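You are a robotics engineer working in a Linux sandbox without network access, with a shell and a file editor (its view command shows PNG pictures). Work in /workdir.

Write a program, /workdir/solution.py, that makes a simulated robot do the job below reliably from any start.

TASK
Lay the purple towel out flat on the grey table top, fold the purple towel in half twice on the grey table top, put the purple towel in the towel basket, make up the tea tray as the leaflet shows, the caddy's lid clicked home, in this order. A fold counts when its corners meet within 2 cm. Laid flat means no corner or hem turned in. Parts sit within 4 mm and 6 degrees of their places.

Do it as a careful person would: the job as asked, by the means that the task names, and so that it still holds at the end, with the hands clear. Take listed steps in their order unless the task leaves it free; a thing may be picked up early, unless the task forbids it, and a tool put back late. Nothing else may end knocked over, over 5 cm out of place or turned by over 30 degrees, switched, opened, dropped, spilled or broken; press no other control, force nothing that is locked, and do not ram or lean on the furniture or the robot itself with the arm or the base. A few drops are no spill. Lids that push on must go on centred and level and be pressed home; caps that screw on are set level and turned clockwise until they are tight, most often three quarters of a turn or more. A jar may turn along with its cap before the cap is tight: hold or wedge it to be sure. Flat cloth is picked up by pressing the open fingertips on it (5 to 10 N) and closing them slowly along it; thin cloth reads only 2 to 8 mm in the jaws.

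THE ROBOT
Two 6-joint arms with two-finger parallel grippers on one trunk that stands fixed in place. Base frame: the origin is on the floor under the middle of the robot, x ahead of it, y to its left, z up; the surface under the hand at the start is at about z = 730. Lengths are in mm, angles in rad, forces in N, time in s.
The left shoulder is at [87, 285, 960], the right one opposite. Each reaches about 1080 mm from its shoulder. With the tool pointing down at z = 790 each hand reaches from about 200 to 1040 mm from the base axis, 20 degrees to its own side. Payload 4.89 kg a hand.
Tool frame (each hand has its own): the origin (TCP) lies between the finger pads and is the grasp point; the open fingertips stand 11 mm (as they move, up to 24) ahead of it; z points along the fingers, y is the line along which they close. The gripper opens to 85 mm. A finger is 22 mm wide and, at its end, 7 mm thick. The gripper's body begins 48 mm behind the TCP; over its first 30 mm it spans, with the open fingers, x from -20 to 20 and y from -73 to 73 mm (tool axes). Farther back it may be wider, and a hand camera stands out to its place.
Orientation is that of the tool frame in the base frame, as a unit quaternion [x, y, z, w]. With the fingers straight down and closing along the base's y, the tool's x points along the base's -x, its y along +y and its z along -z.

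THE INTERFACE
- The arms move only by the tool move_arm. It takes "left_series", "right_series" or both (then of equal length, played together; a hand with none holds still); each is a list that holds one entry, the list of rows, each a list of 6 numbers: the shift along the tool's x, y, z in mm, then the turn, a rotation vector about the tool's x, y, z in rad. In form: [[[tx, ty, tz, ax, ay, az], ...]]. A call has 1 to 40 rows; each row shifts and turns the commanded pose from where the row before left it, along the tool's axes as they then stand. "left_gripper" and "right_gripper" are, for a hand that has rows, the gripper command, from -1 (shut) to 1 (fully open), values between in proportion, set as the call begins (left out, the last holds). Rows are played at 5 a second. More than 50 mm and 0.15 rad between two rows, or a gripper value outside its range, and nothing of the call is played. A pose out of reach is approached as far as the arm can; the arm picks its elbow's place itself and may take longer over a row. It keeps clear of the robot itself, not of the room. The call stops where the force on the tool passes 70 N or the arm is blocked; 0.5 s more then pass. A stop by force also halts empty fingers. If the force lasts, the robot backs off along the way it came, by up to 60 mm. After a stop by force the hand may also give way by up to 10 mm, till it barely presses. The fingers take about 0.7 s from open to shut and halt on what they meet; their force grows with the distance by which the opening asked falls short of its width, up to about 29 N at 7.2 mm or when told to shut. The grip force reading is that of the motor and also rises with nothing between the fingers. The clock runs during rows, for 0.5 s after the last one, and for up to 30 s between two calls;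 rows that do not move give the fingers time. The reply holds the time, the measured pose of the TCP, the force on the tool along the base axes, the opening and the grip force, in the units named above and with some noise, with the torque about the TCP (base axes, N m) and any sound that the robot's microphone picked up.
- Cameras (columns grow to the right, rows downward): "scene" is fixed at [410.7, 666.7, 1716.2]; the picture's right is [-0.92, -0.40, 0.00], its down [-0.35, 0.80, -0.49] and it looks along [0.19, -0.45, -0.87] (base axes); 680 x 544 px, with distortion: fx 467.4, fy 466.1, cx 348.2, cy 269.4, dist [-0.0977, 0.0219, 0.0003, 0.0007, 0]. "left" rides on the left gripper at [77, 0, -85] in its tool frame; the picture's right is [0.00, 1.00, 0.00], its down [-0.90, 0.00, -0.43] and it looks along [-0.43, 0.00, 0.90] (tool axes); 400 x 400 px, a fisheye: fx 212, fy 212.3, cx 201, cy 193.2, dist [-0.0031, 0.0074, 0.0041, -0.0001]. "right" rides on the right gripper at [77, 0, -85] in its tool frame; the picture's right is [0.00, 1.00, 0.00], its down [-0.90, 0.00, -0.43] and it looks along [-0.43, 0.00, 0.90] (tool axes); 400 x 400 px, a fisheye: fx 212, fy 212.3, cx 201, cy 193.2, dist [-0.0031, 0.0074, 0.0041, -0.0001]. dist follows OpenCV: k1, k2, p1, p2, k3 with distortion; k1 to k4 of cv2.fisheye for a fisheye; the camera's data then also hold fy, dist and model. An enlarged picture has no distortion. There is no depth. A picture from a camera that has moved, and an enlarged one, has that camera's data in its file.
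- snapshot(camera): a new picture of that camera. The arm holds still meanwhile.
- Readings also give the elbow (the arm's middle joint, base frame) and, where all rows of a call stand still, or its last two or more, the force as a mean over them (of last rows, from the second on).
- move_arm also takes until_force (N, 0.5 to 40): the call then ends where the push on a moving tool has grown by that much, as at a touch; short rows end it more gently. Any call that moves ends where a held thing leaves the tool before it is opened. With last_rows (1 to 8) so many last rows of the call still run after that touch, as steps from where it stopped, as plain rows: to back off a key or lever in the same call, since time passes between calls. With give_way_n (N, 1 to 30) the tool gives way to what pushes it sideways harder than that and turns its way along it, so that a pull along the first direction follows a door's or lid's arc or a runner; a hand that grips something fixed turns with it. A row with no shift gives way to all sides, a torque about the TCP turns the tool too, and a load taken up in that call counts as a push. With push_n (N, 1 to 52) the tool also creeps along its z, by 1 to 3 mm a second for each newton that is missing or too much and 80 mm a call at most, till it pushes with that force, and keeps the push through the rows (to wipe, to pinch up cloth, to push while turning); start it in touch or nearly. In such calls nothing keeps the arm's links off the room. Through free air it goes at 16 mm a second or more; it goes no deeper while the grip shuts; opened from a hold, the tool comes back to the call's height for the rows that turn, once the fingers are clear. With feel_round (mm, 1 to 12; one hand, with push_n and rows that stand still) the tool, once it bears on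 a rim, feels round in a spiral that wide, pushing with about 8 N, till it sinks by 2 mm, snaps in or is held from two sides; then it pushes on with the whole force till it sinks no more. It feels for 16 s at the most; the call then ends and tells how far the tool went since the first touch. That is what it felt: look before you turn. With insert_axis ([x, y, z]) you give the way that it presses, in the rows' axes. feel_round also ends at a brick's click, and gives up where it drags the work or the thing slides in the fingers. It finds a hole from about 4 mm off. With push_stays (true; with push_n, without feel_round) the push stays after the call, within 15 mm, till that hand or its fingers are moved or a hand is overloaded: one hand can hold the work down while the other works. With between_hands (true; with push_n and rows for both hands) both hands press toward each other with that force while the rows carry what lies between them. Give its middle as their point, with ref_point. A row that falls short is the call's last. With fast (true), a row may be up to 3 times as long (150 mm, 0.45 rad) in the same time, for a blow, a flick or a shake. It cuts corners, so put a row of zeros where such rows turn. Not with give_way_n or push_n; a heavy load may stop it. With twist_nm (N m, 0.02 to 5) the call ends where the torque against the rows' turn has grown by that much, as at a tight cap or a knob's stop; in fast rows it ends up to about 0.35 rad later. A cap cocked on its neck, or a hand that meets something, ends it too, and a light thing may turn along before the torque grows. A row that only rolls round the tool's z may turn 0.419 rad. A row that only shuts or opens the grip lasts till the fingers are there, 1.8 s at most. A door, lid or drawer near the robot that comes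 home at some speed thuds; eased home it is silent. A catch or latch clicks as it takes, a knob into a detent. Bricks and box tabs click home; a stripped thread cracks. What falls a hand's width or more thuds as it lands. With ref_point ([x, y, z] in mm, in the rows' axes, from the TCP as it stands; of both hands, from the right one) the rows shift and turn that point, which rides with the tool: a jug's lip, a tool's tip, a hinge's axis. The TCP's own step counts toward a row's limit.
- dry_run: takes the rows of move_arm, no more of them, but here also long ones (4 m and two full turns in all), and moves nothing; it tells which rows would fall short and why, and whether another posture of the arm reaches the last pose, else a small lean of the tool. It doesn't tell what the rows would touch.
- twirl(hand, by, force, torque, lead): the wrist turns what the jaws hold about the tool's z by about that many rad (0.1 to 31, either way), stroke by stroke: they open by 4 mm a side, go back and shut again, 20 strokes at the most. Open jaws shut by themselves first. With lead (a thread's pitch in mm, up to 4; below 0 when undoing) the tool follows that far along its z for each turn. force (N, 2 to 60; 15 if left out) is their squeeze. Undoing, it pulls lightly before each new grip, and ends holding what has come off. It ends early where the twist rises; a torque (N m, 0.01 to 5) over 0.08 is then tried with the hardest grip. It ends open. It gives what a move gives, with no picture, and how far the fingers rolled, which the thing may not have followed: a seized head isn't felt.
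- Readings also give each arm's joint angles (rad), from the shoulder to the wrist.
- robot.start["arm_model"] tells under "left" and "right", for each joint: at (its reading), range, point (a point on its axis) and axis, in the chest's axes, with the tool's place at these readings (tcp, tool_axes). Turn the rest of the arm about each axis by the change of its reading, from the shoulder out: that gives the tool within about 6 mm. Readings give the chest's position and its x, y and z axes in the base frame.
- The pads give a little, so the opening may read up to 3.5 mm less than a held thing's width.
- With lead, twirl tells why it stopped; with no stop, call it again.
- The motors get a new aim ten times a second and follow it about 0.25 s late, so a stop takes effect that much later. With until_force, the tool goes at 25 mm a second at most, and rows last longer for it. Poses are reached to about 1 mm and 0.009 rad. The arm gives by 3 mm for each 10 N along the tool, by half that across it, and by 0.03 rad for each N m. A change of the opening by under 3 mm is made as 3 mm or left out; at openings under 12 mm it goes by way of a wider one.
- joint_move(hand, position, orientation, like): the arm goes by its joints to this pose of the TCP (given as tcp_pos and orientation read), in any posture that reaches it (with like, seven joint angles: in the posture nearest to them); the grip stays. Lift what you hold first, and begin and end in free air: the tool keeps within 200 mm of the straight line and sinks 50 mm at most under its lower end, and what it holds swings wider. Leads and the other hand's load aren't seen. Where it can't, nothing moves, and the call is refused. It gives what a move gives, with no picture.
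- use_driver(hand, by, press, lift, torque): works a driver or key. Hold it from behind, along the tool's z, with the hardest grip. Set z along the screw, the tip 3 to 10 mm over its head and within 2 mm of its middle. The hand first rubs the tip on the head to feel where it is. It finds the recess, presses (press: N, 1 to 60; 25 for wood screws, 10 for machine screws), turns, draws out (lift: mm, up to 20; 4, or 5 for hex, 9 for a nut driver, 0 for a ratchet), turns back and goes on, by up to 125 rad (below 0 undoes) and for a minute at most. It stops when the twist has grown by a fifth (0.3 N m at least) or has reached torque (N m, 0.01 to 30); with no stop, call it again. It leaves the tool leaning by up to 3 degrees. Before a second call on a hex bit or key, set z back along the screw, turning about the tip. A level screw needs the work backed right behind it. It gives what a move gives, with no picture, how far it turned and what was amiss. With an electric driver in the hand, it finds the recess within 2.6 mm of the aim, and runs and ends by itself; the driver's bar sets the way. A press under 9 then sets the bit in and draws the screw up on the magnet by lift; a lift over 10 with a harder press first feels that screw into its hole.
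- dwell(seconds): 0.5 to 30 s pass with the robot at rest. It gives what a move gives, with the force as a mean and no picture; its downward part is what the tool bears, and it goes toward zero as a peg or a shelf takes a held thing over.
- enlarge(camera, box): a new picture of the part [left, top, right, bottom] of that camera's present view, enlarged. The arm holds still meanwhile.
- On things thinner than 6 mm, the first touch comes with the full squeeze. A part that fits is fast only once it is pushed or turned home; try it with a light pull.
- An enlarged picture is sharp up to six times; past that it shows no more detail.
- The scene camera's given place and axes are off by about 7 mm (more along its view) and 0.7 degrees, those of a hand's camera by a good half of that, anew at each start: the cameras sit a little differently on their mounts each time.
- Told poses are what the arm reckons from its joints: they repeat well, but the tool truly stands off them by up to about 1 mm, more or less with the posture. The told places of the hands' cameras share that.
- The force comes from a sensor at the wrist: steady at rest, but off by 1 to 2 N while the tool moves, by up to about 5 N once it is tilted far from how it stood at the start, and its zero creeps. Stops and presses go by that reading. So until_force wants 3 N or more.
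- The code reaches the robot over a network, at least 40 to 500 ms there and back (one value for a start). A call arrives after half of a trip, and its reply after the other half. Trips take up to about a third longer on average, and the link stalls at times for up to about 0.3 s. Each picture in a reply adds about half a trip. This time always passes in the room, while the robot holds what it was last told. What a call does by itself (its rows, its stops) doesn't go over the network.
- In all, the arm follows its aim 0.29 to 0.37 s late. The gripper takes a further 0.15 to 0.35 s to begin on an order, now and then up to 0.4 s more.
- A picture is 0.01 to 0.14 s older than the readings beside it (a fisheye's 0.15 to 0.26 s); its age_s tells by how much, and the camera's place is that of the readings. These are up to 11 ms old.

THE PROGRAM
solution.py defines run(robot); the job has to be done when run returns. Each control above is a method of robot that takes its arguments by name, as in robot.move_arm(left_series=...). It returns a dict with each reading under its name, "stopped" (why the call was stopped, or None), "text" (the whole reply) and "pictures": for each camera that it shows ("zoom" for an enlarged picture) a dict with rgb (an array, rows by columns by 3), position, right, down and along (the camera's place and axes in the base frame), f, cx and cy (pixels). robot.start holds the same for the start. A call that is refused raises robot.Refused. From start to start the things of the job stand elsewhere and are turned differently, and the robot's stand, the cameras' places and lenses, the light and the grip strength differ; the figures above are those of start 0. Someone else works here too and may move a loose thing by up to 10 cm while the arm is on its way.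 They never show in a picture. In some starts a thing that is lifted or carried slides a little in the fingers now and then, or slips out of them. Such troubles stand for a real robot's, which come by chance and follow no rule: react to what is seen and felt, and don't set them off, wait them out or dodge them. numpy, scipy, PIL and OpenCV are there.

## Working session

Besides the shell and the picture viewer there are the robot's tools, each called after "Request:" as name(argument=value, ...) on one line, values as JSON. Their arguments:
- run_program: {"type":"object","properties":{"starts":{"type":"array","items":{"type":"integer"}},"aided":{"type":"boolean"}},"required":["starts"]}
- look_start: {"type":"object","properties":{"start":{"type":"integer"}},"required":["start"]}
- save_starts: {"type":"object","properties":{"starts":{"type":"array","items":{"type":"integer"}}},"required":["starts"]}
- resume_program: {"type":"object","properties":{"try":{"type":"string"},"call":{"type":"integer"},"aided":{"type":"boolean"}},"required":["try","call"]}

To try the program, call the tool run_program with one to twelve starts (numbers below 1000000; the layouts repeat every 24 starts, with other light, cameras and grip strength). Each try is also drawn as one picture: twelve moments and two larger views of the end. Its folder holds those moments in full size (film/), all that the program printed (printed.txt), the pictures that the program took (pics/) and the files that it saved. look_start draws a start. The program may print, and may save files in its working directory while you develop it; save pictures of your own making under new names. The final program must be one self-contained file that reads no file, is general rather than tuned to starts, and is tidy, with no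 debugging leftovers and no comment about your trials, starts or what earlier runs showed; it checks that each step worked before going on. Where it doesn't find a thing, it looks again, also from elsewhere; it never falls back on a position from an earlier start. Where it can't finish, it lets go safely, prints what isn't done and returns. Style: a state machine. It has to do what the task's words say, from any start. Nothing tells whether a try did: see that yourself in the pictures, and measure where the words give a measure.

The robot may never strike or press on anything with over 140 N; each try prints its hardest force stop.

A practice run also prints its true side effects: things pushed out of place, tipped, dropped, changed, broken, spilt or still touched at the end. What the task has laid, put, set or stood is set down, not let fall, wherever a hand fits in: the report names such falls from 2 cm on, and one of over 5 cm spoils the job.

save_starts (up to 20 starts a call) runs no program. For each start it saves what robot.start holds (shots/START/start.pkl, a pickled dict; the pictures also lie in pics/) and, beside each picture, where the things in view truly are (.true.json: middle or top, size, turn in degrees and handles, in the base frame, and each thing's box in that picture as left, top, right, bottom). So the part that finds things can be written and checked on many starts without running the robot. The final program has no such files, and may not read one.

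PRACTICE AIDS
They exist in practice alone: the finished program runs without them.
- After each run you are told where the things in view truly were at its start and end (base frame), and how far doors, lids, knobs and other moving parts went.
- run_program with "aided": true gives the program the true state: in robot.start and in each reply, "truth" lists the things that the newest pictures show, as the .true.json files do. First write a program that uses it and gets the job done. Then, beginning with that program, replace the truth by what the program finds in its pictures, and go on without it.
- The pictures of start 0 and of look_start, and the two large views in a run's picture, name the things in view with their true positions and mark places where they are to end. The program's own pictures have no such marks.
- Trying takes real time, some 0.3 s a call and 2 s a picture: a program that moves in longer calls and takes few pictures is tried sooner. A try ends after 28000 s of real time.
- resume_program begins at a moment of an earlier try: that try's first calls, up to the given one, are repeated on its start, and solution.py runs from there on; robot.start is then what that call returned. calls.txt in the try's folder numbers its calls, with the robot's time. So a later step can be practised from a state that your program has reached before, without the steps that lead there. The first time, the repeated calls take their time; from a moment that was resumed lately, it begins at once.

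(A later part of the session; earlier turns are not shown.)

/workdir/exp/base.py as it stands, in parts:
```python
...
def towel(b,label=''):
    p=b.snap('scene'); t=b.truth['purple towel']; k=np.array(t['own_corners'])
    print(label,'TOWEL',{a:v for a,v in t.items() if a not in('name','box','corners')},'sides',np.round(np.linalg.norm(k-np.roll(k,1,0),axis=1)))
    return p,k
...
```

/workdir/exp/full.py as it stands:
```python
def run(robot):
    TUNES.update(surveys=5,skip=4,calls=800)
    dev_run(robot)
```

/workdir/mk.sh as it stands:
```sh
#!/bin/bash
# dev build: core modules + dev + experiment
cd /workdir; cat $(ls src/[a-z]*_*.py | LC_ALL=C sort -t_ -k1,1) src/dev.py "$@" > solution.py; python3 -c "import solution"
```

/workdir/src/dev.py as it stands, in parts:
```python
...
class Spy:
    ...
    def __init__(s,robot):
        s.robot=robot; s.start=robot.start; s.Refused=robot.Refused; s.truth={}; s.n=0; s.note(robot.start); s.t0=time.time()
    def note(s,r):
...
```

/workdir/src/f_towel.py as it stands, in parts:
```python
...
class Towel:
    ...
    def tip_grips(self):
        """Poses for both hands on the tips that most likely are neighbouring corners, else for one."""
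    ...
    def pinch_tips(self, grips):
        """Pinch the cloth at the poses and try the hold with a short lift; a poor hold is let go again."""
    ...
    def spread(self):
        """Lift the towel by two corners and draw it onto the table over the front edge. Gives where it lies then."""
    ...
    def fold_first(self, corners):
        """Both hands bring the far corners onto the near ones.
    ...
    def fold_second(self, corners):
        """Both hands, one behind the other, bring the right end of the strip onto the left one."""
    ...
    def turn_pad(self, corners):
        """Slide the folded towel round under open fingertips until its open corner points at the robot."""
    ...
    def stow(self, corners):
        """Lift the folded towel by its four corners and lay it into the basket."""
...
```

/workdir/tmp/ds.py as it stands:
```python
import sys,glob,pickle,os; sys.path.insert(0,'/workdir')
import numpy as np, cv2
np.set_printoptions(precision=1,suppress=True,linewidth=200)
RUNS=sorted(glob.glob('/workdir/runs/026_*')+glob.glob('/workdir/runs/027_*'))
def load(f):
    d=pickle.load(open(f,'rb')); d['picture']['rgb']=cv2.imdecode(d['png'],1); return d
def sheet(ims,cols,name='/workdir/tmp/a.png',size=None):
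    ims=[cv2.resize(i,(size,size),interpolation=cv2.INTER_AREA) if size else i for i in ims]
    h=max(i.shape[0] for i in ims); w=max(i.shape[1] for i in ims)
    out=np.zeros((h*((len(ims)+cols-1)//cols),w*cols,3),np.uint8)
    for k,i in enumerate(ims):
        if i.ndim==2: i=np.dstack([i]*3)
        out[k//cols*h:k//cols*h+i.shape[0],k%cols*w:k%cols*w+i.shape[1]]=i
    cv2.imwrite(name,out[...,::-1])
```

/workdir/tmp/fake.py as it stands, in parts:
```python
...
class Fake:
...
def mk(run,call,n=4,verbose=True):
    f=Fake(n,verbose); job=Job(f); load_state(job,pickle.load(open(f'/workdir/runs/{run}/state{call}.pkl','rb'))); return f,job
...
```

Request:
run_program(starts=[120,121,122,123,124,125,127,128,136,141,142,143], aided=true)

```text
start 120: the program ran to its end; ended at 0 s after 0 calls; force stops 0; side effects: none; picture: runs/059_start120/film.png
truly, at the start (base frame, mm): purple towel middle [640.0, 118.0, 750.0], its own corners [[547.0, 155.0, 733.0], [594.0, 54.0, 733.0], [617.0, -7.0, 737.0], [751.0, 234.0, 737.0]], 33% lying open; grey table top top [808.0, 120.0, 730.0], turned -90.0 degrees; chaki basket top [744.0, -138.0, 734.0], turned -80.0 degrees; lacquer tea tray middle [549.0, 460.0, 740.0], turned -88.0 degrees; clay teapot middle [832.0, 549.0, 762.0], turned -153.0 degrees; tea strainer middle [750.0, 355.0, 749.0], turned 81.0 degrees; clay teapot lid middle [857.0, 325.0, 744.0], turned 142.0 degrees; copper caddy middle [562.0, -104.0, 762.0], turned 134.0 degrees; inner caddy lid middle [529.0, -214.0, 739.0], turned -130.0 degrees; celadon cup middle [875.0, 202.0, 758.0], turned 117.0 degrees; celadon cup middle [608.0, 270.0, 758.0], turned -65.0 degrees; wrapped sweet middle [497.0, 12.0, 738.0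], turned -25.0 degrees; outer caddy lid middle [499.0, -420.0, 745.0], turned -76.0 degrees; towel basket middle [744.0, -138.0, 744.0], turned -80.0 degrees
truly, at the end (base frame, mm): purple towel middle [640.0, 118.0, 750.0], its own corners [[547.0, 155.0, 733.0], [594.0, 54.0, 733.0], [617.0, -7.0, 737.0], [751.0, 234.0, 737.0]], 33% lying open; grey table top top [808.0, 120.0, 730.0], turned -90.0 degrees; chaki basket top [744.0, -138.0, 734.0], turned -80.0 degrees; lacquer tea tray middle [549.0, 460.0, 740.0], turned -88.0 degrees; clay teapot middle [832.0, 549.0, 762.0], turned -153.0 degrees; tea strainer middle [750.0, 355.0, 749.0], turned 81.0 degrees; clay teapot lid middle [857.0, 325.0, 744.0], turned 142.0 degrees; copper caddy middle [562.0, -104.0, 762.0], turned 134.0 degrees; inner caddy lid middle [529.0, -214.0, 739.0], turned -130.0 degrees; celadon cup middle [875.0, 202.0, 758.0], turned 117.0 degrees; celadon cup middle [608.0, 270.0, 758.0], turned -65.0 degrees; wrapped sweet middle [497.0, 12.0, 738.0], turned -25.0 degrees; outer caddy lid middle [499.0, -420.0, 745.0], turned -76.0 degrees; towel basket middle [744.0, -138.0, 744.0], turned -80.0 degrees
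Traceback (most recent call last):
  File "solution.py", line 2158, in dev_run
    try: job.run(*([at] if at else []))
         ~~~~~~~^^^^^^^^^^^^^^^^^^^^^^^
  File "solution.py", line 1859, in run
    STATE(self, state)
    ~~~~~^^^^^^^^^^^^^
  File "solution.py", line 2128, in STATE
    if spy.n-getattr(spy,'n0',0)>TUNE('calls',750): raise RuntimeError('dev call limit')
       ~~~~~^~~~~~~~~~~~~~~~~~~~
TypeError: unsupported operand type(s) for -: 'int' and 'function'

start 121: the program ran to its end; ended at 0 s after 0 calls; force stops 0; side effects: none; picture: runs/059_start121/film.png
truly, at the start (base frame, mm): purple towel middle [680.0, -80.0, 749.0], its own corners [[588.0, -34.0, 733.0], [633.0, -139.0, 733.0], [658.0, -202.0, 738.0], [801.0, 30.0, 738.0]], 34% lying open; grey table top top [858.0, -80.0, 730.0], turned -90.0 degrees; chaki basket top [764.0, -460.0, 734.0], turned -91.0 degrees; lacquer tea tray middle [635.0, 355.0, 740.0], turned -172.0 degrees; clay teapot middle [926.0, 285.0, 762.0], turned 130.0 degrees; tea strainer middle [738.0, 75.0, 749.0], turned -173.0 degrees; clay teapot lid middle [863.0, 0.0, 744.0], turned 35.0 degrees; copper caddy middle [607.0, -211.0, 762.0], turned 167.0 degrees; inner caddy lid middle [725.0, -278.0, 739.0], turned -132.0 degrees; celadon cup middle [649.0, 92.0, 758.0], turned -55.0 degrees; celadon cup middle [551.0, -82.0, 758.0], turned 67.0 degrees; wrapped sweet middle [816.0, -175.0, 738.0], turned -12.0 degrees; outer caddy lid middle [561.0, -444.0, 745.0], turned -115.0 degrees; towel basket middle [764.0, -460.0, 744.0], turned -91.0 degrees
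truly, at the end (base frame, mm): purple towel middle [680.0, -80.0, 749.0], its own corners [[588.0, -34.0, 733.0], [633.0, -139.0, 733.0], [658.0, -202.0, 738.0], [801.0, 30.0, 738.0]], 34% lying open; grey table top top [858.0, -80.0, 730.0], turned -90.0 degrees; chaki basket top [764.0, -460.0, 734.0], turned -91.0 degrees; lacquer tea tray middle [635.0, 355.0, 740.0], turned -172.0 degrees; clay teapot middle [926.0, 285.0, 762.0], turned 130.0 degrees; tea strainer middle [738.0, 75.0, 749.0], turned -173.0 degrees; clay teapot lid middle [863.0, 0.0, 744.0], turned 35.0 degrees; copper caddy middle [607.0, -211.0, 762.0], turned 167.0 degrees; inner caddy lid middle [725.0, -278.0, 739.0], turned -132.0 degrees; celadon cup middle [649.0, 92.0, 758.0], turned -55.0 degrees; celadon cup middle [551.0, -82.0, 758.0], turned 67.0 degrees; wrapped sweet middle [816.0, -175.0, 738.0], turned -12.0 degrees; outer caddy lid middle [561.0, -444.0, 745.0], turned -115.0 degrees; towel basket middle [764.0, -460.0, 744.0], turned -91.0 degrees
Traceback (most recent call last):
  File "solution.py", line 2158, in dev_run
    try: job.run(*([at] if at else []))
         ~~~~~~~^^^^^^^^^^^^^^^^^^^^^^^
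  File "solution.py", line 1859, in run
    STATE(self, state)
    ~~~~~^^^^^^^^^^^^^
  File "solution.py", line 2128, in STATE
    if spy.n-getattr(spy,'n0',0)>TUNE('calls',750): raise RuntimeError('dev call limit')
       ~~~~~^~~~~~~~~~~~~~~~~~~~
TypeError: unsupported operand type(s) for -: 'int' and 'function'

start 122: the program ran to its end; ended at 0 s after 0 calls; force stops 0; side effects: none; picture: runs/059_start122/film.png
truly, at the start (base frame, mm): purple towel middle [653.0, -30.0, 751.0], its own corners [[558.0, 7.0, 736.0], [610.0, -97.0, 733.0], [636.0, -155.0, 738.0], [763.0, 86.0, 739.0]], 31% lying open; grey table top top [808.0, -80.0, 730.0], turned -90.0 degrees; chaki basket top [713.0, -440.0, 734.0], turned -77.0 degrees; lacquer tea tray middle [568.0, 216.0, 740.0], turned -77.0 degrees; clay teapot middle [835.0, 325.0, 762.0], turned 38.0 degrees; tea strainer middle [742.0, 176.0, 749.0], turned -90.0 degrees; clay teapot lid middle [878.0, 175.0, 744.0], turned -175.0 degrees; copper caddy middle [514.0, -300.0, 762.0], turned 29.0 degrees; inner caddy lid middle [501.0, -606.0, 739.0], turned 164.0 degrees; celadon cup middle [830.0, -12.0, 758.0], turned -121.0 degrees; celadon cup middle [548.0, -204.0, 758.0], turned 43.0 degrees; wrapped sweet middle [886.0, -197.0, 738.0], turned 127.0 degrees; outer caddy lid middle [471.0, -508.0, 745.0], turned -155.0 degrees; towel basket middle [713.0, -440.0, 744.0], turned -77.0 degrees
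truly, at the end (base frame, mm): purple towel middle [653.0, -30.0, 751.0], its own corners [[558.0, 7.0, 736.0], [610.0, -97.0, 733.0], [636.0, -155.0, 738.0], [763.0, 86.0, 739.0]], 31% lying open; grey table top top [808.0, -80.0, 730.0], turned -90.0 degrees; chaki basket top [713.0, -440.0, 734.0], turned -77.0 degrees; lacquer tea tray middle [568.0, 216.0, 740.0], turned -77.0 degrees; clay teapot middle [835.0, 325.0, 762.0], turned 38.0 degrees; tea strainer middle [742.0, 176.0, 749.0], turned -90.0 degrees; clay teapot lid middle [878.0, 175.0, 744.0], turned -175.0 degrees; copper caddy middle [514.0, -300.0, 762.0], turned 29.0 degrees; inner caddy lid middle [501.0, -606.0, 739.0], turned 164.0 degrees; celadon cup middle [830.0, -12.0, 758.0], turned -121.0 degrees; celadon cup middle [548.0, -204.0, 758.0], turned 43.0 degrees; wrapped sweet middle [886.0, -197.0, 738.0], turned 127.0 degrees; outer caddy lid middle [471.0, -508.0, 745.0], turned -155.0 degrees; towel basket middle [713.0, -440.0, 744.0], turned -77.0 degrees
Traceback (most recent call last):
  File "solution.py", line 2158, in dev_run
    try: job.run(*([at] if at else []))
         ~~~~~~~^^^^^^^^^^^^^^^^^^^^^^^
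  File "solution.py", line 1859, in run
    STATE(self, state)
    ~~~~~^^^^^^^^^^^^^
  File "solution.py", line 2128, in STATE
    if spy.n-getattr(spy,'n0',0)>TUNE('calls',750): raise RuntimeError('dev call limit')
       ~~~~~^~~~~~~~~~~~~~~~~~~~
TypeError: unsupported operand type(s) for -: 'int' and 'function'

start 123: the program ran to its end; ended at 0 s after 0 calls; force stops 0; side effects: none; picture: runs/059_start123/film.png
truly, at the start (base frame, mm): purple towel middle [730.0, 70.0, 749.0], its own corners [[638.0, 116.0, 733.0], [683.0, 11.0, 733.0], [708.0, -52.0, 738.0], [851.0, 180.0, 738.0]], 34% lying open; grey table top top [908.0, 70.0, 730.0], turned -90.0 degrees; chaki basket top [800.0, -264.0, 734.0], turned -101.0 degrees; lacquer tea tray middle [662.0, 348.0, 740.0], turned -86.0 degrees; clay teapot middle [867.0, 432.0, 762.0], turned 80.0 degrees; tea strainer middle [815.0, 268.0, 749.0], turned -4.0 degrees; clay teapot lid middle [914.0, 292.0, 744.0], turned 158.0 degrees; copper caddy middle [580.0, 45.0, 762.0], turned -122.0 degrees; inner caddy lid middle [687.0, -526.0, 739.0], turned -52.0 degrees; celadon cup middle [928.0, 49.0, 758.0], turned 124.0 degrees; celadon cup middle [905.0, 168.0, 758.0], turned -113.0 degrees; wrapped sweet middle [936.0, -92.0, 738.0], turned -151.0 degrees; outer caddy lid middle [595.0, -249.0, 745.0], turned 26.0 degrees; towel basket middle [800.0, -264.0, 744.0], turned -101.0 degrees
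truly, at the end (base frame, mm): purple towel middle [730.0, 70.0, 749.0], its own corners [[638.0, 116.0, 733.0], [683.0, 11.0, 733.0], [708.0, -52.0, 738.0], [851.0, 180.0, 738.0]], 34% lying open; grey table top top [908.0, 70.0, 730.0], turned -90.0 degrees; chaki basket top [800.0, -264.0, 734.0], turned -101.0 degrees; lacquer tea tray middle [662.0, 348.0, 740.0], turned -86.0 degrees; clay teapot middle [867.0, 432.0, 762.0], turned 80.0 degrees; tea strainer middle [815.0, 268.0, 749.0], turned -4.0 degrees; clay teapot lid middle [914.0, 292.0, 744.0], turned 158.0 degrees; copper caddy middle [580.0, 45.0, 762.0], turned -122.0 degrees; inner caddy lid middle [687.0, -526.0, 739.0], turned -52.0 degrees; celadon cup middle [928.0, 49.0, 758.0], turned 124.0 degrees; celadon cup middle [905.0, 168.0, 758.0], turned -113.0 degrees; wrapped sweet middle [936.0, -92.0, 738.0], turned -151.0 degrees; outer caddy lid middle [595.0, -249.0, 745.0], turned 26.0 degrees; towel basket middle [800.0, -264.0, 744.0], turned -101.0 degrees
Traceback (most recent call last):
  File "solution.py", line 2158, in dev_run
    try: job.run(*([at] if at else []))
         ~~~~~~~^^^^^^^^^^^^^^^^^^^^^^^
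  File "solution.py", line 1859, in run
    STATE(self, state)
    ~~~~~^^^^^^^^^^^^^
  File "solution.py", line 2128, in STATE
    if spy.n-getattr(spy,'n0',0)>TUNE('calls',750): raise RuntimeError('dev call limit')
       ~~~~~^~~~~~~~~~~~~~~~~~~~
TypeError: unsupported operand type(s) for -: 'int' and 'function'

start 124: the program ran to its end; ended at 0 s after 0 calls; force stops 0; side effects: none; picture: runs/059_start124/film.png
truly, at the start (base frame, mm): purple towel middle [727.0, 30.0, 750.0], its own corners [[628.0, 75.0, 738.0], [678.0, -32.0, 733.0], [704.0, -94.0, 738.0], [837.0, 146.0, 739.0]], 31% lying open; grey table top top [908.0, 20.0, 730.0], turned -90.0 degrees; chaki basket top [882.0, -326.0, 734.0], turned -91.0 degrees; lacquer tea tray middle [665.0, 364.0, 740.0], turned -99.0 degrees; clay teapot middle [925.0, 502.0, 762.0], turned 129.0 degrees; tea strainer middle [861.0, 266.0, 749.0], turned -153.0 degrees; clay teapot lid middle [979.0, 253.0, 744.0], turned -86.0 degrees; copper caddy middle [621.0, -169.0, 762.0], turned -172.0 degrees; inner caddy lid middle [704.0, -169.0, 739.0], turned 53.0 degrees; celadon cup middle [958.0, 116.0, 758.0], turned 9.0 degrees; celadon cup middle [748.0, 158.0, 758.0], turned 132.0 degrees; wrapped sweet middle [931.0, -117.0, 738.0], turned -109.0 degrees; outer caddy lid middle [656.0, -343.0, 745.0], turned 53.0 degrees; towel basket middle [882.0, -326.0, 744.0], turned -91.0 degrees
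truly, at the end (base frame, mm): purple towel middle [727.0, 30.0, 750.0], its own corners [[628.0, 75.0, 738.0], [678.0, -32.0, 733.0], [704.0, -94.0, 738.0], [837.0, 146.0, 739.0]], 31% lying open; grey table top top [908.0, 20.0, 730.0], turned -90.0 degrees; chaki basket top [882.0, -326.0, 734.0], turned -91.0 degrees; lacquer tea tray middle [665.0, 364.0, 740.0], turned -99.0 degrees; clay teapot middle [925.0, 502.0, 762.0], turned 129.0 degrees; tea strainer middle [861.0, 266.0, 749.0], turned -153.0 degrees; clay teapot lid middle [979.0, 253.0, 744.0], turned -86.0 degrees; copper caddy middle [621.0, -169.0, 762.0], turned -172.0 degrees; inner caddy lid middle [704.0, -169.0, 739.0], turned 53.0 degrees; celadon cup middle [958.0, 116.0, 758.0], turned 9.0 degrees; celadon cup middle [748.0, 158.0, 758.0], turned 132.0 degrees; wrapped sweet middle [931.0, -117.0, 738.0], turned -109.0 degrees; outer caddy lid middle [656.0, -343.0, 745.0], turned 53.0 degrees; towel basket middle [882.0, -326.0, 744.0], turned -91.0 degrees
Traceback (most recent call last):
  File "solution.py", line 2158, in dev_run
    try: job.run(*([at] if at else []))
         ~~~~~~~^^^^^^^^^^^^^^^^^^^^^^^
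  File "solution.py", line 1859, in run
    STATE(self, state)
    ~~~~~^^^^^^^^^^^^^
  File "solution.py", line 2128, in STATE
    if spy.n-getattr(spy,'n0',0)>TUNE('calls',750): raise RuntimeError('dev call limit')
       ~~~~~^~~~~~~~~~~~~~~~~~~~
TypeError: unsupported operand type(s) for -: 'int' and 'function'

start 125: the program ran to its end; ended at 0 s after 0 calls; force stops 0; side effects: none; picture: runs/059_start125/film.png
truly, at the start (base frame, mm): purple towel middle [680.0, 120.0, 749.0], its own corners [[588.0, 166.0, 733.0], [633.0, 61.0, 733.0], [658.0, -2.0, 738.0], [801.0, 230.0, 738.0]], 34% lying open; grey table top top [858.0, 120.0, 730.0], turned -90.0 degrees; chaki basket top [638.0, -170.0, 734.0], turned -66.0 degrees; lacquer tea tray middle [612.0, 374.0, 740.0], turned -92.0 degrees; clay teapot middle [859.0, 638.0, 762.0], turned 64.0 degrees; tea strainer middle [826.0, 364.0, 749.0], turned -171.0 degrees; clay teapot lid middle [963.0, 334.0, 744.0], turned -67.0 degrees; copper caddy middle [529.0, 126.0, 762.0], turned 177.0 degrees; inner caddy lid middle [655.0, -427.0, 739.0], turned -49.0 degrees; celadon cup middle [859.0, 188.0, 758.0], turned -134.0 degrees; celadon cup middle [827.0, -37.0, 758.0], turned -90.0 degrees; wrapped sweet middle [934.0, -19.0, 738.0], turned -120.0 degrees; outer caddy lid middle [529.0, -366.0, 745.0], turned 4.0 degrees; towel basket middle [638.0, -170.0, 744.0], turned -66.0 degrees
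truly, at the end (base frame, mm): purple towel middle [680.0, 120.0, 749.0], its own corners [[588.0, 166.0, 733.0], [633.0, 61.0, 733.0], [658.0, -2.0, 738.0], [801.0, 230.0, 738.0]], 34% lying open; grey table top top [858.0, 120.0, 730.0], turned -90.0 degrees; chaki basket top [638.0, -170.0, 734.0], turned -66.0 degrees; lacquer tea tray middle [612.0, 374.0, 740.0], turned -92.0 degrees; clay teapot middle [859.0, 638.0, 762.0], turned 64.0 degrees; tea strainer middle [826.0, 364.0, 749.0], turned -171.0 degrees; clay teapot lid middle [963.0, 334.0, 744.0], turned -67.0 degrees; copper caddy middle [529.0, 126.0, 762.0], turned 177.0 degrees; inner caddy lid middle [655.0, -427.0, 739.0], turned -49.0 degrees; celadon cup middle [859.0, 188.0, 758.0], turned -134.0 degrees; celadon cup middle [827.0, -37.0, 758.0], turned -90.0 degrees; wrapped sweet middle [934.0, -19.0, 738.0], turned -120.0 degrees; outer caddy lid middle [529.0, -366.0, 745.0], turned 4.0 degrees; towel basket middle [638.0, -170.0, 744.0], turned -66.0 degrees
Traceback (most recent call last):
  File "solution.py", line 2158, in dev_run
    try: job.run(*([at] if at else []))
         ~~~~~~~^^^^^^^^^^^^^^^^^^^^^^^
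  File "solution.py", line 1859, in run
    STATE(self, state)
    ~~~~~^^^^^^^^^^^^^
  File "solution.py", line 2128, in STATE
    if spy.n-getattr(spy,'n0',0)>TUNE('calls',750): raise RuntimeError('dev call limit')
       ~~~~~^~~~~~~~~~~~~~~~~~~~
TypeError: unsupported operand type(s) for -: 'int' and 'function'

start 127: the program ran to its end; ended at 0 s after 0 calls; force stops 0; side effects: none; picture: runs/059_start127/film.png
truly, at the start (base frame, mm): purple towel middle [725.0, -16.0, 751.0], its own corners [[630.0, 29.0, 735.0], [676.0, -78.0, 733.0], [692.0, -132.0, 733.0], [847.0, 85.0, 738.0]], 35% lying open; grey table top top [908.0, -80.0, 730.0], turned -90.0 degrees; chaki basket top [898.0, -437.0, 734.0], turned -94.0 degrees; lacquer tea tray middle [657.0, 296.0, 740.0], turned -93.0 degrees; clay teapot middle [991.0, 361.0, 762.0], turned -144.0 degrees; tea strainer middle [844.0, 234.0, 749.0], turned -160.0 degrees; clay teapot lid middle [922.0, -6.0, 744.0], turned 21.0 degrees; copper caddy middle [690.0, -417.0, 762.0], turned -128.0 degrees; inner caddy lid middle [719.0, -273.0, 739.0], turned 11.0 degrees; celadon cup middle [960.0, -103.0, 758.0], turned 55.0 degrees; celadon cup middle [804.0, 102.0, 758.0], turned 168.0 degrees; wrapped sweet middle [846.0, -214.0, 738.0], turned 0.0 degrees; outer caddy lid middle [683.0, -626.0, 745.0], turned -118.0 degrees; towel basket middle [898.0, -437.0, 744.0], turned -94.0 degrees
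truly, at the end (base frame, mm): purple towel middle [725.0, -16.0, 751.0], its own corners [[630.0, 29.0, 735.0], [676.0, -78.0, 733.0], [692.0, -132.0, 733.0], [847.0, 85.0, 738.0]], 35% lying open; grey table top top [908.0, -80.0, 730.0], turned -90.0 degrees; chaki basket top [898.0, -437.0, 734.0], turned -94.0 degrees; lacquer tea tray middle [657.0, 296.0, 740.0], turned -93.0 degrees; clay teapot middle [991.0, 361.0, 762.0], turned -144.0 degrees; tea strainer middle [844.0, 234.0, 749.0], turned -160.0 degrees; clay teapot lid middle [922.0, -6.0, 744.0], turned 21.0 degrees; copper caddy middle [690.0, -417.0, 762.0], turned -128.0 degrees; inner caddy lid middle [719.0, -273.0, 739.0], turned 11.0 degrees; celadon cup middle [960.0, -103.0, 758.0], turned 55.0 degrees; celadon cup middle [804.0, 102.0, 758.0], turned 168.0 degrees; wrapped sweet middle [846.0, -214.0, 738.0], turned 0.0 degrees; outer caddy lid middle [683.0, -626.0, 745.0], turned -118.0 degrees; towel basket middle [898.0, -437.0, 744.0], turned -94.0 degrees
Traceback (most recent call last):
  File "solution.py", line 2158, in dev_run
    try: job.run(*([at] if at else []))
         ~~~~~~~^^^^^^^^^^^^^^^^^^^^^^^
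  File "solution.py", line 1859, in run
    STATE(self, state)
    ~~~~~^^^^^^^^^^^^^
  File "solution.py", line 2128, in STATE
    if spy.n-getattr(spy,'n0',0)>TUNE('calls',750): raise RuntimeError('dev call limit')
       ~~~~~^~~~~~~~~~~~~~~~~~~~
TypeError: unsupported operand type(s) for -: 'int' and 'function'

start 128: the program ran to its end; ended at 0 s after 0 calls; force stops 0; side effects: none; picture: runs/059_start128/film.png
truly, at the start (base frame, mm): purple towel middle [730.0, 20.0, 749.0], its own corners [[638.0, 66.0, 733.0], [683.0, -39.0, 733.0], [708.0, -102.0, 738.0], [851.0, 130.0, 738.0]], 34% lying open; grey table top top [908.0, 20.0, 730.0], turned -90.0 degrees; chaki basket top [809.0, -381.0, 734.0], turned 79.0 degrees; lacquer tea tray middle [712.0, 387.0, 740.0], turned -96.0 degrees; clay teapot middle [914.0, 480.0, 762.0], turned 64.0 degrees; tea strainer middle [637.0, 202.0, 749.0], turned -16.0 degrees; clay teapot lid middle [950.0, 179.0, 744.0], turned 106.0 degrees; copper caddy middle [647.0, -151.0, 762.0], turned 98.0 degrees; inner caddy lid middle [584.0, -251.0, 739.0], turned 47.0 degrees; celadon cup middle [846.0, -150.0, 758.0], turned -77.0 degrees; celadon cup middle [850.0, 197.0, 758.0], turned 43.0 degrees; wrapped sweet middle [973.0, -100.0, 738.0], turned -76.0 degrees; outer caddy lid middle [635.0, -414.0, 745.0], turned 83.0 degrees; towel basket middle [809.0, -381.0, 744.0], turned 79.0 degrees
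truly, at the end (base frame, mm): purple towel middle [730.0, 20.0, 749.0], its own corners [[638.0, 66.0, 733.0], [683.0, -39.0, 733.0], [708.0, -102.0, 738.0], [851.0, 130.0, 738.0]], 34% lying open; grey table top top [908.0, 20.0, 730.0], turned -90.0 degrees; chaki basket top [809.0, -381.0, 734.0], turned 79.0 degrees; lacquer tea tray middle [712.0, 387.0, 740.0], turned -96.0 degrees; clay teapot middle [914.0, 480.0, 762.0], turned 64.0 degrees; tea strainer middle [637.0, 202.0, 749.0], turned -16.0 degrees; clay teapot lid middle [950.0, 179.0, 744.0], turned 106.0 degrees; copper caddy middle [647.0, -151.0, 762.0], turned 98.0 degrees; inner caddy lid middle [584.0, -251.0, 739.0], turned 47.0 degrees; celadon cup middle [846.0, -150.0, 758.0], turned -77.0 degrees; celadon cup middle [850.0, 197.0, 758.0], turned 43.0 degrees; wrapped sweet middle [973.0, -100.0, 738.0], turned -76.0 degrees; outer caddy lid middle [635.0, -414.0, 745.0], turned 83.0 degrees; towel basket middle [809.0, -381.0, 744.0], turned 79.0 degrees
Traceback (most recent call last):
  File "solution.py", line 2158, in dev_run
    try: job.run(*([at] if at else []))
         ~~~~~~~^^^^^^^^^^^^^^^^^^^^^^^
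  File "solution.py", line 1859, in run
    STATE(self, state)
    ~~~~~^^^^^^^^^^^^^
  File "solution.py", line 2128, in STATE
    if spy.n-getattr(spy,'n0',0)>TUNE('calls',750): raise RuntimeError('dev call limit')
       ~~~~~^~~~~~~~~~~~~~~~~~~~
TypeError: unsupported operand type(s) for -: 'int' and 'function'

start 136: the program ran to its end; ended at 0 s after 0 calls; force stops 0; side effects: none; picture: runs/059_start136/film.png
truly, at the start (base frame, mm): purple towel middle [730.0, 70.0, 749.0], its own corners [[638.0, 116.0, 733.0], [683.0, 11.0, 733.0], [708.0, -52.0, 738.0], [851.0, 180.0, 738.0]], 34% lying open; grey table top top [908.0, 70.0, 730.0], turned -90.0 degrees; chaki basket top [832.0, -266.0, 734.0], turned 176.0 degrees; lacquer tea tray middle [694.0, 457.0, 740.0], turned -103.0 degrees; clay teapot middle [991.0, 541.0, 762.0], turned 178.0 degrees; tea strainer middle [912.0, 262.0, 749.0], turned -177.0 degrees; clay teapot lid middle [1065.0, 277.0, 744.0], turned -20.0 degrees; copper caddy middle [659.0, -288.0, 762.0], turned -125.0 degrees; inner caddy lid middle [588.0, 97.0, 739.0], turned -56.0 degrees; celadon cup middle [906.0, 115.0, 758.0], turned -178.0 degrees; celadon cup middle [813.0, 251.0, 758.0], turned 174.0 degrees; wrapped sweet middle [954.0, 16.0, 738.0], turned -71.0 degrees; outer caddy lid middle [657.0, -427.0, 745.0], turned 70.0 degrees; towel basket middle [832.0, -266.0, 744.0], turned 176.0 degrees
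truly, at the end (base frame, mm): purple towel middle [730.0, 70.0, 749.0], its own corners [[638.0, 116.0, 733.0], [683.0, 11.0, 733.0], [708.0, -52.0, 738.0], [851.0, 180.0, 738.0]], 34% lying open; grey table top top [908.0, 70.0, 730.0], turned -90.0 degrees; chaki basket top [832.0, -266.0, 734.0], turned 176.0 degrees; lacquer tea tray middle [694.0, 457.0, 740.0], turned -103.0 degrees; clay teapot middle [991.0, 541.0, 762.0], turned 178.0 degrees; tea strainer middle [912.0, 262.0, 749.0], turned -177.0 degrees; clay teapot lid middle [1065.0, 277.0, 744.0], turned -20.0 degrees; copper caddy middle [659.0, -288.0, 762.0], turned -125.0 degrees; inner caddy lid middle [588.0, 97.0, 739.0], turned -56.0 degrees; celadon cup middle [906.0, 115.0, 758.0], turned -178.0 degrees; celadon cup middle [813.0, 251.0, 758.0], turned 174.0 degrees; wrapped sweet middle [954.0, 16.0, 738.0], turned -71.0 degrees; outer caddy lid middle [657.0, -427.0, 745.0], turned 70.0 degrees; towel basket middle [832.0, -266.0, 744.0], turned 176.0 degrees
Traceback (most recent call last):
  File "solution.py", line 2158, in dev_run
    try: job.run(*([at] if at else []))
         ~~~~~~~^^^^^^^^^^^^^^^^^^^^^^^
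  File "solution.py", line 1859, in run
    STATE(self, state)
    ~~~~~^^^^^^^^^^^^^
  File "solution.py", line 2128, in STATE
    if spy.n-getattr(spy,'n0',0)>TUNE('calls',750): raise RuntimeError('dev call limit')
       ~~~~~^~~~~~~~~~~~~~~~~~~~
TypeError: unsupported operand type(s) for -: 'int' and 'function'

start 141: the program ran to its end; ended at 0 s after 0 calls; force stops 0; side effects: none; picture: runs/059_start141/film.png
truly, at the start (base frame, mm): purple towel middle [676.0, 28.0, 748.0], its own corners [[593.0, 69.0, 733.0], [619.0, -22.0, 733.0], [629.0, -77.0, 735.0], [806.0, 113.0, 737.0]], 35% lying open; grey table top top [858.0, 20.0, 730.0], turned -90.0 degrees; chaki basket top [829.0, -357.0, 734.0], turned 19.0 degrees; lacquer tea tray middle [683.0, 387.0, 740.0], turned 84.0 degrees; clay teapot middle [873.0, 443.0, 762.0], turned 14.0 degrees; tea strainer middle [930.0, 99.0, 749.0], turned 135.0 degrees; clay teapot lid middle [830.0, 187.0, 744.0], turned -67.0 degrees; copper caddy middle [546.0, 11.0, 762.0], turned 92.0 degrees; inner caddy lid middle [575.0, -184.0, 739.0], turned -60.0 degrees; celadon cup middle [921.0, -136.0, 758.0], turned -60.0 degrees; celadon cup middle [607.0, 136.0, 758.0], turned 16.0 degrees; wrapped sweet middle [702.0, -166.0, 738.0], turned -95.0 degrees; outer caddy lid middle [635.0, -451.0, 745.0], turned 146.0 degrees
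truly, at the end (base frame, mm): purple towel middle [676.0, 28.0, 748.0], its own corners [[593.0, 69.0, 733.0], [619.0, -22.0, 733.0], [629.0, -77.0, 735.0], [806.0, 113.0, 737.0]], 35% lying open; grey table top top [858.0, 20.0, 730.0], turned -90.0 degrees; chaki basket top [829.0, -357.0, 734.0], turned 19.0 degrees; lacquer tea tray middle [683.0, 387.0, 740.0], turned 84.0 degrees; clay teapot middle [873.0, 443.0, 762.0], turned 14.0 degrees; tea strainer middle [930.0, 99.0, 749.0], turned 135.0 degrees; clay teapot lid middle [830.0, 187.0, 744.0], turned -67.0 degrees; copper caddy middle [546.0, 11.0, 762.0], turned 92.0 degrees; inner caddy lid middle [575.0, -184.0, 739.0], turned -60.0 degrees; celadon cup middle [921.0, -136.0, 758.0], turned -60.0 degrees; celadon cup middle [607.0, 136.0, 758.0], turned 16.0 degrees; wrapped sweet middle [702.0, -166.0, 738.0], turned -95.0 degrees; outer caddy lid middle [635.0, -451.0, 745.0], turned 146.0 degrees
Traceback (most recent call last):
  File "solution.py", line 2158, in dev_run
    try: job.run(*([at] if at else []))
         ~~~~~~~^^^^^^^^^^^^^^^^^^^^^^^
  File "solution.py", line 1859, in run
    STATE(self, state)
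    ~~~~~^^^^^^^^^^^^^
  File "solution.py", line 2128, in STATE
    if spy.n-getattr(spy,'n0',0)>TUNE('calls',750): raise RuntimeError('dev call limit')
       ~~~~~^~~~~~~~~~~~~~~~~~~~
TypeError: unsupported operand type(s) for -: 'int' and 'function'

start 142: the program ran to its end; ended at 0 s after 0 calls; force stops 0; side effects: none; picture: runs/059_start142/film.png
truly, at the start (base frame, mm): purple towel middle [736.0, 167.0, 750.0], its own corners [[647.0, 222.0, 734.0], [686.0, 111.0, 733.0], [697.0, 49.0, 736.0], [868.0, 253.0, 738.0]], 35% lying open; grey table top top [908.0, 120.0, 730.0], turned -90.0 degrees; chaki basket top [864.0, -251.0, 734.0], turned -84.0 degrees; lacquer tea tray middle [645.0, 475.0, 740.0], turned 104.0 degrees; clay teapot middle [936.0, 499.0, 762.0], turned 110.0 degrees; tea strainer middle [957.0, 371.0, 749.0], turned -105.0 degrees; clay teapot lid middle [920.0, 169.0, 744.0], turned -36.0 degrees; copper caddy middle [616.0, -86.0, 762.0], turned 8.0 degrees; inner caddy lid middle [723.0, -84.0, 739.0], turned 85.0 degrees; celadon cup middle [958.0, 74.0, 758.0], turned -173.0 degrees; celadon cup middle [800.0, 273.0, 758.0], turned -50.0 degrees; wrapped sweet middle [885.0, -45.0, 738.0], turned -7.0 degrees; outer caddy lid middle [650.0, -249.0, 745.0], turned -122.0 degrees
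truly, at the end (base frame, mm): purple towel middle [736.0, 167.0, 750.0], its own corners [[647.0, 222.0, 734.0], [686.0, 111.0, 733.0], [697.0, 49.0, 736.0], [868.0, 253.0, 738.0]], 35% lying open; grey table top top [908.0, 120.0, 730.0], turned -90.0 degrees; chaki basket top [864.0, -251.0, 734.0], turned -84.0 degrees; lacquer tea tray middle [645.0, 475.0, 740.0], turned 104.0 degrees; clay teapot middle [936.0, 499.0, 762.0], turned 110.0 degrees; tea strainer middle [957.0, 371.0, 749.0], turned -105.0 degrees; clay teapot lid middle [920.0, 169.0, 744.0], turned -36.0 degrees; copper caddy middle [616.0, -86.0, 762.0], turned 8.0 degrees; inner caddy lid middle [723.0, -84.0, 739.0], turned 85.0 degrees; celadon cup middle [958.0, 74.0, 758.0], turned -173.0 degrees; celadon cup middle [800.0, 273.0, 758.0], turned -50.0 degrees; wrapped sweet middle [885.0, -45.0, 738.0], turned -7.0 degrees; outer caddy lid middle [650.0, -249.0, 745.0], turned -122.0 degrees
Traceback (most recent call last):
  File "solution.py", line 2158, in dev_run
    try: job.run(*([at] if at else []))
         ~~~~~~~^^^^^^^^^^^^^^^^^^^^^^^
  File "solution.py", line 1859, in run
    STATE(self, state)
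    ~~~~~^^^^^^^^^^^^^
  File "solution.py", line 2128, in STATE
    if spy.n-getattr(spy,'n0',0)>TUNE('calls',750): raise RuntimeError('dev call limit')
       ~~~~~^~~~~~~~~~~~~~~~~~~~
TypeError: unsupported operand type(s) for -: 'int' and 'function'

start 143: the program ran to its end; ended at 0 s after 0 calls; force stops 0; side effects: none; picture: runs/059_start143/film.png
truly, at the start (base frame, mm): purple towel middle [730.0, 120.0, 749.0], its own corners [[638.0, 166.0, 733.0], [683.0, 61.0, 733.0], [708.0, -2.0, 738.0], [851.0, 230.0, 738.0]], 34% lying open; grey table top top [908.0, 120.0, 730.0], turned -90.0 degrees; chaki basket top [855.0, -184.0, 734.0], turned 98.0 degrees; lacquer tea tray middle [663.0, 445.0, 740.0], turned -90.0 degrees; clay teapot middle [936.0, 548.0, 762.0], turned 32.0 degrees; tea strainer middle [706.0, 258.0, 749.0], turned 107.0 degrees; clay teapot lid middle [901.0, 372.0, 744.0], turned -30.0 degrees; copper caddy middle [599.0, -279.0, 762.0], turned 121.0 degrees; inner caddy lid middle [660.0, -73.0, 739.0], turned 6.0 degrees; celadon cup middle [979.0, 119.0, 758.0], turned 75.0 degrees; celadon cup middle [896.0, 17.0, 758.0], turned 102.0 degrees; wrapped sweet middle [890.0, 174.0, 738.0], turned 95.0 degrees; outer caddy lid middle [642.0, -162.0, 745.0], turned -13.0 degrees; towel basket middle [855.0, -184.0, 744.0], turned 98.0 degrees
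truly, at the end (base frame, mm): purple towel middle [730.0, 120.0, 749.0], its own corners [[638.0, 166.0, 733.0], [683.0, 61.0, 733.0], [708.0, -2.0, 738.0], [851.0, 230.0, 738.0]], 34% lying open; grey table top top [908.0, 120.0, 730.0], turned -90.0 degrees; chaki basket top [855.0, -184.0, 734.0], turned 98.0 degrees; lacquer tea tray middle [663.0, 445.0, 740.0], turned -90.0 degrees; clay teapot middle [936.0, 548.0, 762.0], turned 32.0 degrees; tea strainer middle [706.0, 258.0, 749.0], turned 107.0 degrees; clay teapot lid middle [901.0, 372.0, 744.0], turned -30.0 degrees; copper caddy middle [599.0, -279.0, 762.0], turned 121.0 degrees; inner caddy lid middle [660.0, -73.0, 739.0], turned 6.0 degrees; celadon cup middle [979.0, 119.0, 758.0], turned 75.0 degrees; celadon cup middle [896.0, 17.0, 758.0], turned 102.0 degrees; wrapped sweet middle [890.0, 174.0, 738.0], turned 95.0 degrees; outer caddy lid middle [642.0, -162.0, 745.0], turned -13.0 degrees; towel basket middle [855.0, -184.0, 744.0], turned 98.0 degrees
Traceback (most recent call last):
  File "solution.py", line 2158, in dev_run
    try: job.run(*([at] if at else []))
         ~~~~~~~^^^^^^^^^^^^^^^^^^^^^^^
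  File "solution.py", line 1859, in run
    STATE(self, state)
    ~~~~~^^^^^^^^^^^^^
  File "solution.py", line 2128, in STATE
    if spy.n-getattr(spy,'n0',0)>TUNE('calls',750): raise RuntimeError('dev call limit')
       ~~~~~^~~~~~~~~~~~~~~~~~~~
TypeError: unsupported operand type(s) for -: 'int' and 'function'
```

```bash
cd /workdir && sed -i "s/s.truth={}; s.n=0;/s.truth={}; s.n=s.n0=0;/; s/spy.n-getattr(spy,'n0',0)/spy.n-spy.n0/" src/dev.py && rm -rf runs/059_* && ./mk.sh exp/full.py && cat tmp/fake.py
```

```text
from ds import *
from solution import *
import solution, time
class Fake:
    Refused=RuntimeError
    def __init__(s,n=4,verbose=True):
        s.start=pickle.load(open(f'/workdir/shots/{n}/start.pkl','rb')); s.r={k:v for k,v in s.start.items() if k!='pictures'}; s.r['text']=''; s.r['stopped']=None; s.verbose=verbose; s.w=5
    def move_arm(s,**k):
        for h in SIDES:
            if h+'_series' in k:
                p=np.array(s.r[h+'_tcp_pos'],float); R=Rotation.from_quat(s.r[h+'_orientation'])
                for row in k[h+'_series'][0]:
                    assert np.linalg.norm(row[:3])<=50 and np.linalg.norm(row[3:])<=0.15,row
                    p=p+R.apply(row[:3]); R=R*Rotation.from_rotvec(row[3:])
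                s.r[h+'_tcp_pos']=p; s.r[h+'_orientation']=R.as_quat()
                if h+'_gripper' in k: s.r[h+'_grip_width']=max(s.w,(k[h+'_gripper']+1)*42.5)
                if s.verbose: print('  ',h[0],pose_from(p,R.as_matrix()),len(k[h+'_series'][0]),round(s.r[h+'_grip_width']),{a:b for a,b in k.items() if not a.endswith(('series','gripper'))})
        return dict(s.r)
def mk(run,call,n=4,verbose=True):
    f=Fake(n,verbose); job=Job(f); load_state(job,pickle.load(open(f'/workdir/runs/{run}/state{call}.pkl','rb'))); return f,job
if __name__=='__main__':
    for V in (dict(splay=45),dict(hem=True,splay=45,press=0)):
        solution.TUNES.clear(); solution.TUNES.update(V)
        f,job=mk('040_start64',151,16); print('spread',V); job.towel.spread()
    f,job=mk('040_start64',179,16); print('fold2'); job.towel.fold_second(job.corners)
    f,job=mk('040_start64',199,16); T=job.towel; T.last_held=[job.corners[0]]; print('turn'); g=T.turn_pad(job.corners)
    k=g+turned(job.corners-job.corners.mean(0),55); print('stow'); T.stow(k)
```

```bash
cd /workdir/tmp && cat > smoke.py <<'EOF'
from fake import *
class Stop(BaseException): pass
f=Fake(4,False); f.enlarge=lambda **k: (_ for _ in ()).throw(Stop())
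try: solution.run(f)
except Stop: print('reached first picture')
f,job=mk('040_start64',151,16,True); print('spread'); print(job.towel.spread())
f,job=mk('048_start85',160,4,True); print('spread flat'); job.towel.pinch_tips(job.towel.tip_grips()); f.w=2; job.towel.pinch_tips(job.towel.tip_grips())
f,job=mk('048_start92',157,4,False); job.towel.fold_first(job.corners)
f,job=mk('048_start92',169,4,False); job.towel.fold_second(job.corners)
f,job=mk('048_start92',197,4,False); job.towel.turn_pad(job.corners); job.towel.stow(job.corners); print('ok')
EOF
python3 smoke.py 2>&1 | grep -v "^   #" | cut -c1-130 | tail -62 | awk 'NR%2==1 || /ok|Error|Trace/'
```

```text
   l [837.6 156.8 772.5 -32.2   0.    0. ] 3 12 {'push_n': 7}
   l [837.6 156.8 772.5 -32.2   0.    0. ] 3 5 {'push_n': 7}
   l [837.6 156.8 812.5 -32.2   0.    0. ] 5 5 {}
  * pinched [5, 5]
   r [ 741.1  -46.1 1120.    -0.     0.     0. ] 12 5 {}
   r [ 741.1  -60.8 1120.    -0.     0.     0. ] 1 5 {'until_force': 5}
   r [497. -71. 950.  -0.   0.   0.] 14 5 {}
   r [842. -71. 760.  45.   0.   0.] 18 5 {}
   r [847.7 -76.7 760.   45.    0.    0. ] 4 22 {}
   r [856.1 -85.1 760.   45.    0.    0. ] 4 46 {}
   r [856.1 -85.1 760.   45.    0.    0. ] 3 46 {}
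   r [856.1 -85.1 840.   45.    0.    0. ] 4 46 {}
spread flat
   r [545.  -85.8 826.5 -31.3   0.    0. ] 9 46 {}
   r [545.  -85.8 772.5 -31.3   0.    0. ] 3 46 {}
   r [545.  -85.8 772.5 -31.3   0.    0. ] 8 46 {'push_n': 7}
   r [544.9 -78.4 772.5 -31.3   0.    0. ] 6 25 {'push_n': 7}
   r [544.8 -73.9 772.5 -31.3   0.    0. ] 4 12 {'push_n': 7}
   r [544.8 -69.7 772.5 -31.3   0.    0. ] 4 5 {'push_n': 7}
   r [544.8 -69.7 812.5 -31.3   0.    0. ] 5 5 {}
   l [540.8 188.7 826.5  40.3   0.    0. ] 5 46 {}
   l [540.8 188.7 772.5  40.3   0.    0. ] 3 46 {}
   l [540.8 188.7 772.5  40.3   0.    0. ] 8 46 {'push_n': 7}
   l [540.9 181.3 772.5  40.3   0.    0. ] 6 25 {'push_n': 7}
   l [541.  176.8 772.5  40.3   0.    0. ] 4 12 {'push_n': 7}
   l [541.1 172.6 772.5  40.3   0.    0. ] 4 2 {'push_n': 7}
   l [541.1 172.6 812.5  40.3   0.    0. ] 5 2 {}
  * pinched [2, 2]
   r [544.8 -69.7 775.5 -31.3   0.    0. ] 3 2 {}
   r [544.8 -69.7 775.5 -31.3   0.    0. ] 3 30 {}
   r [544.8 -69.7 855.5 -31.3   0.    0. ] 4 30 {}
ok
```

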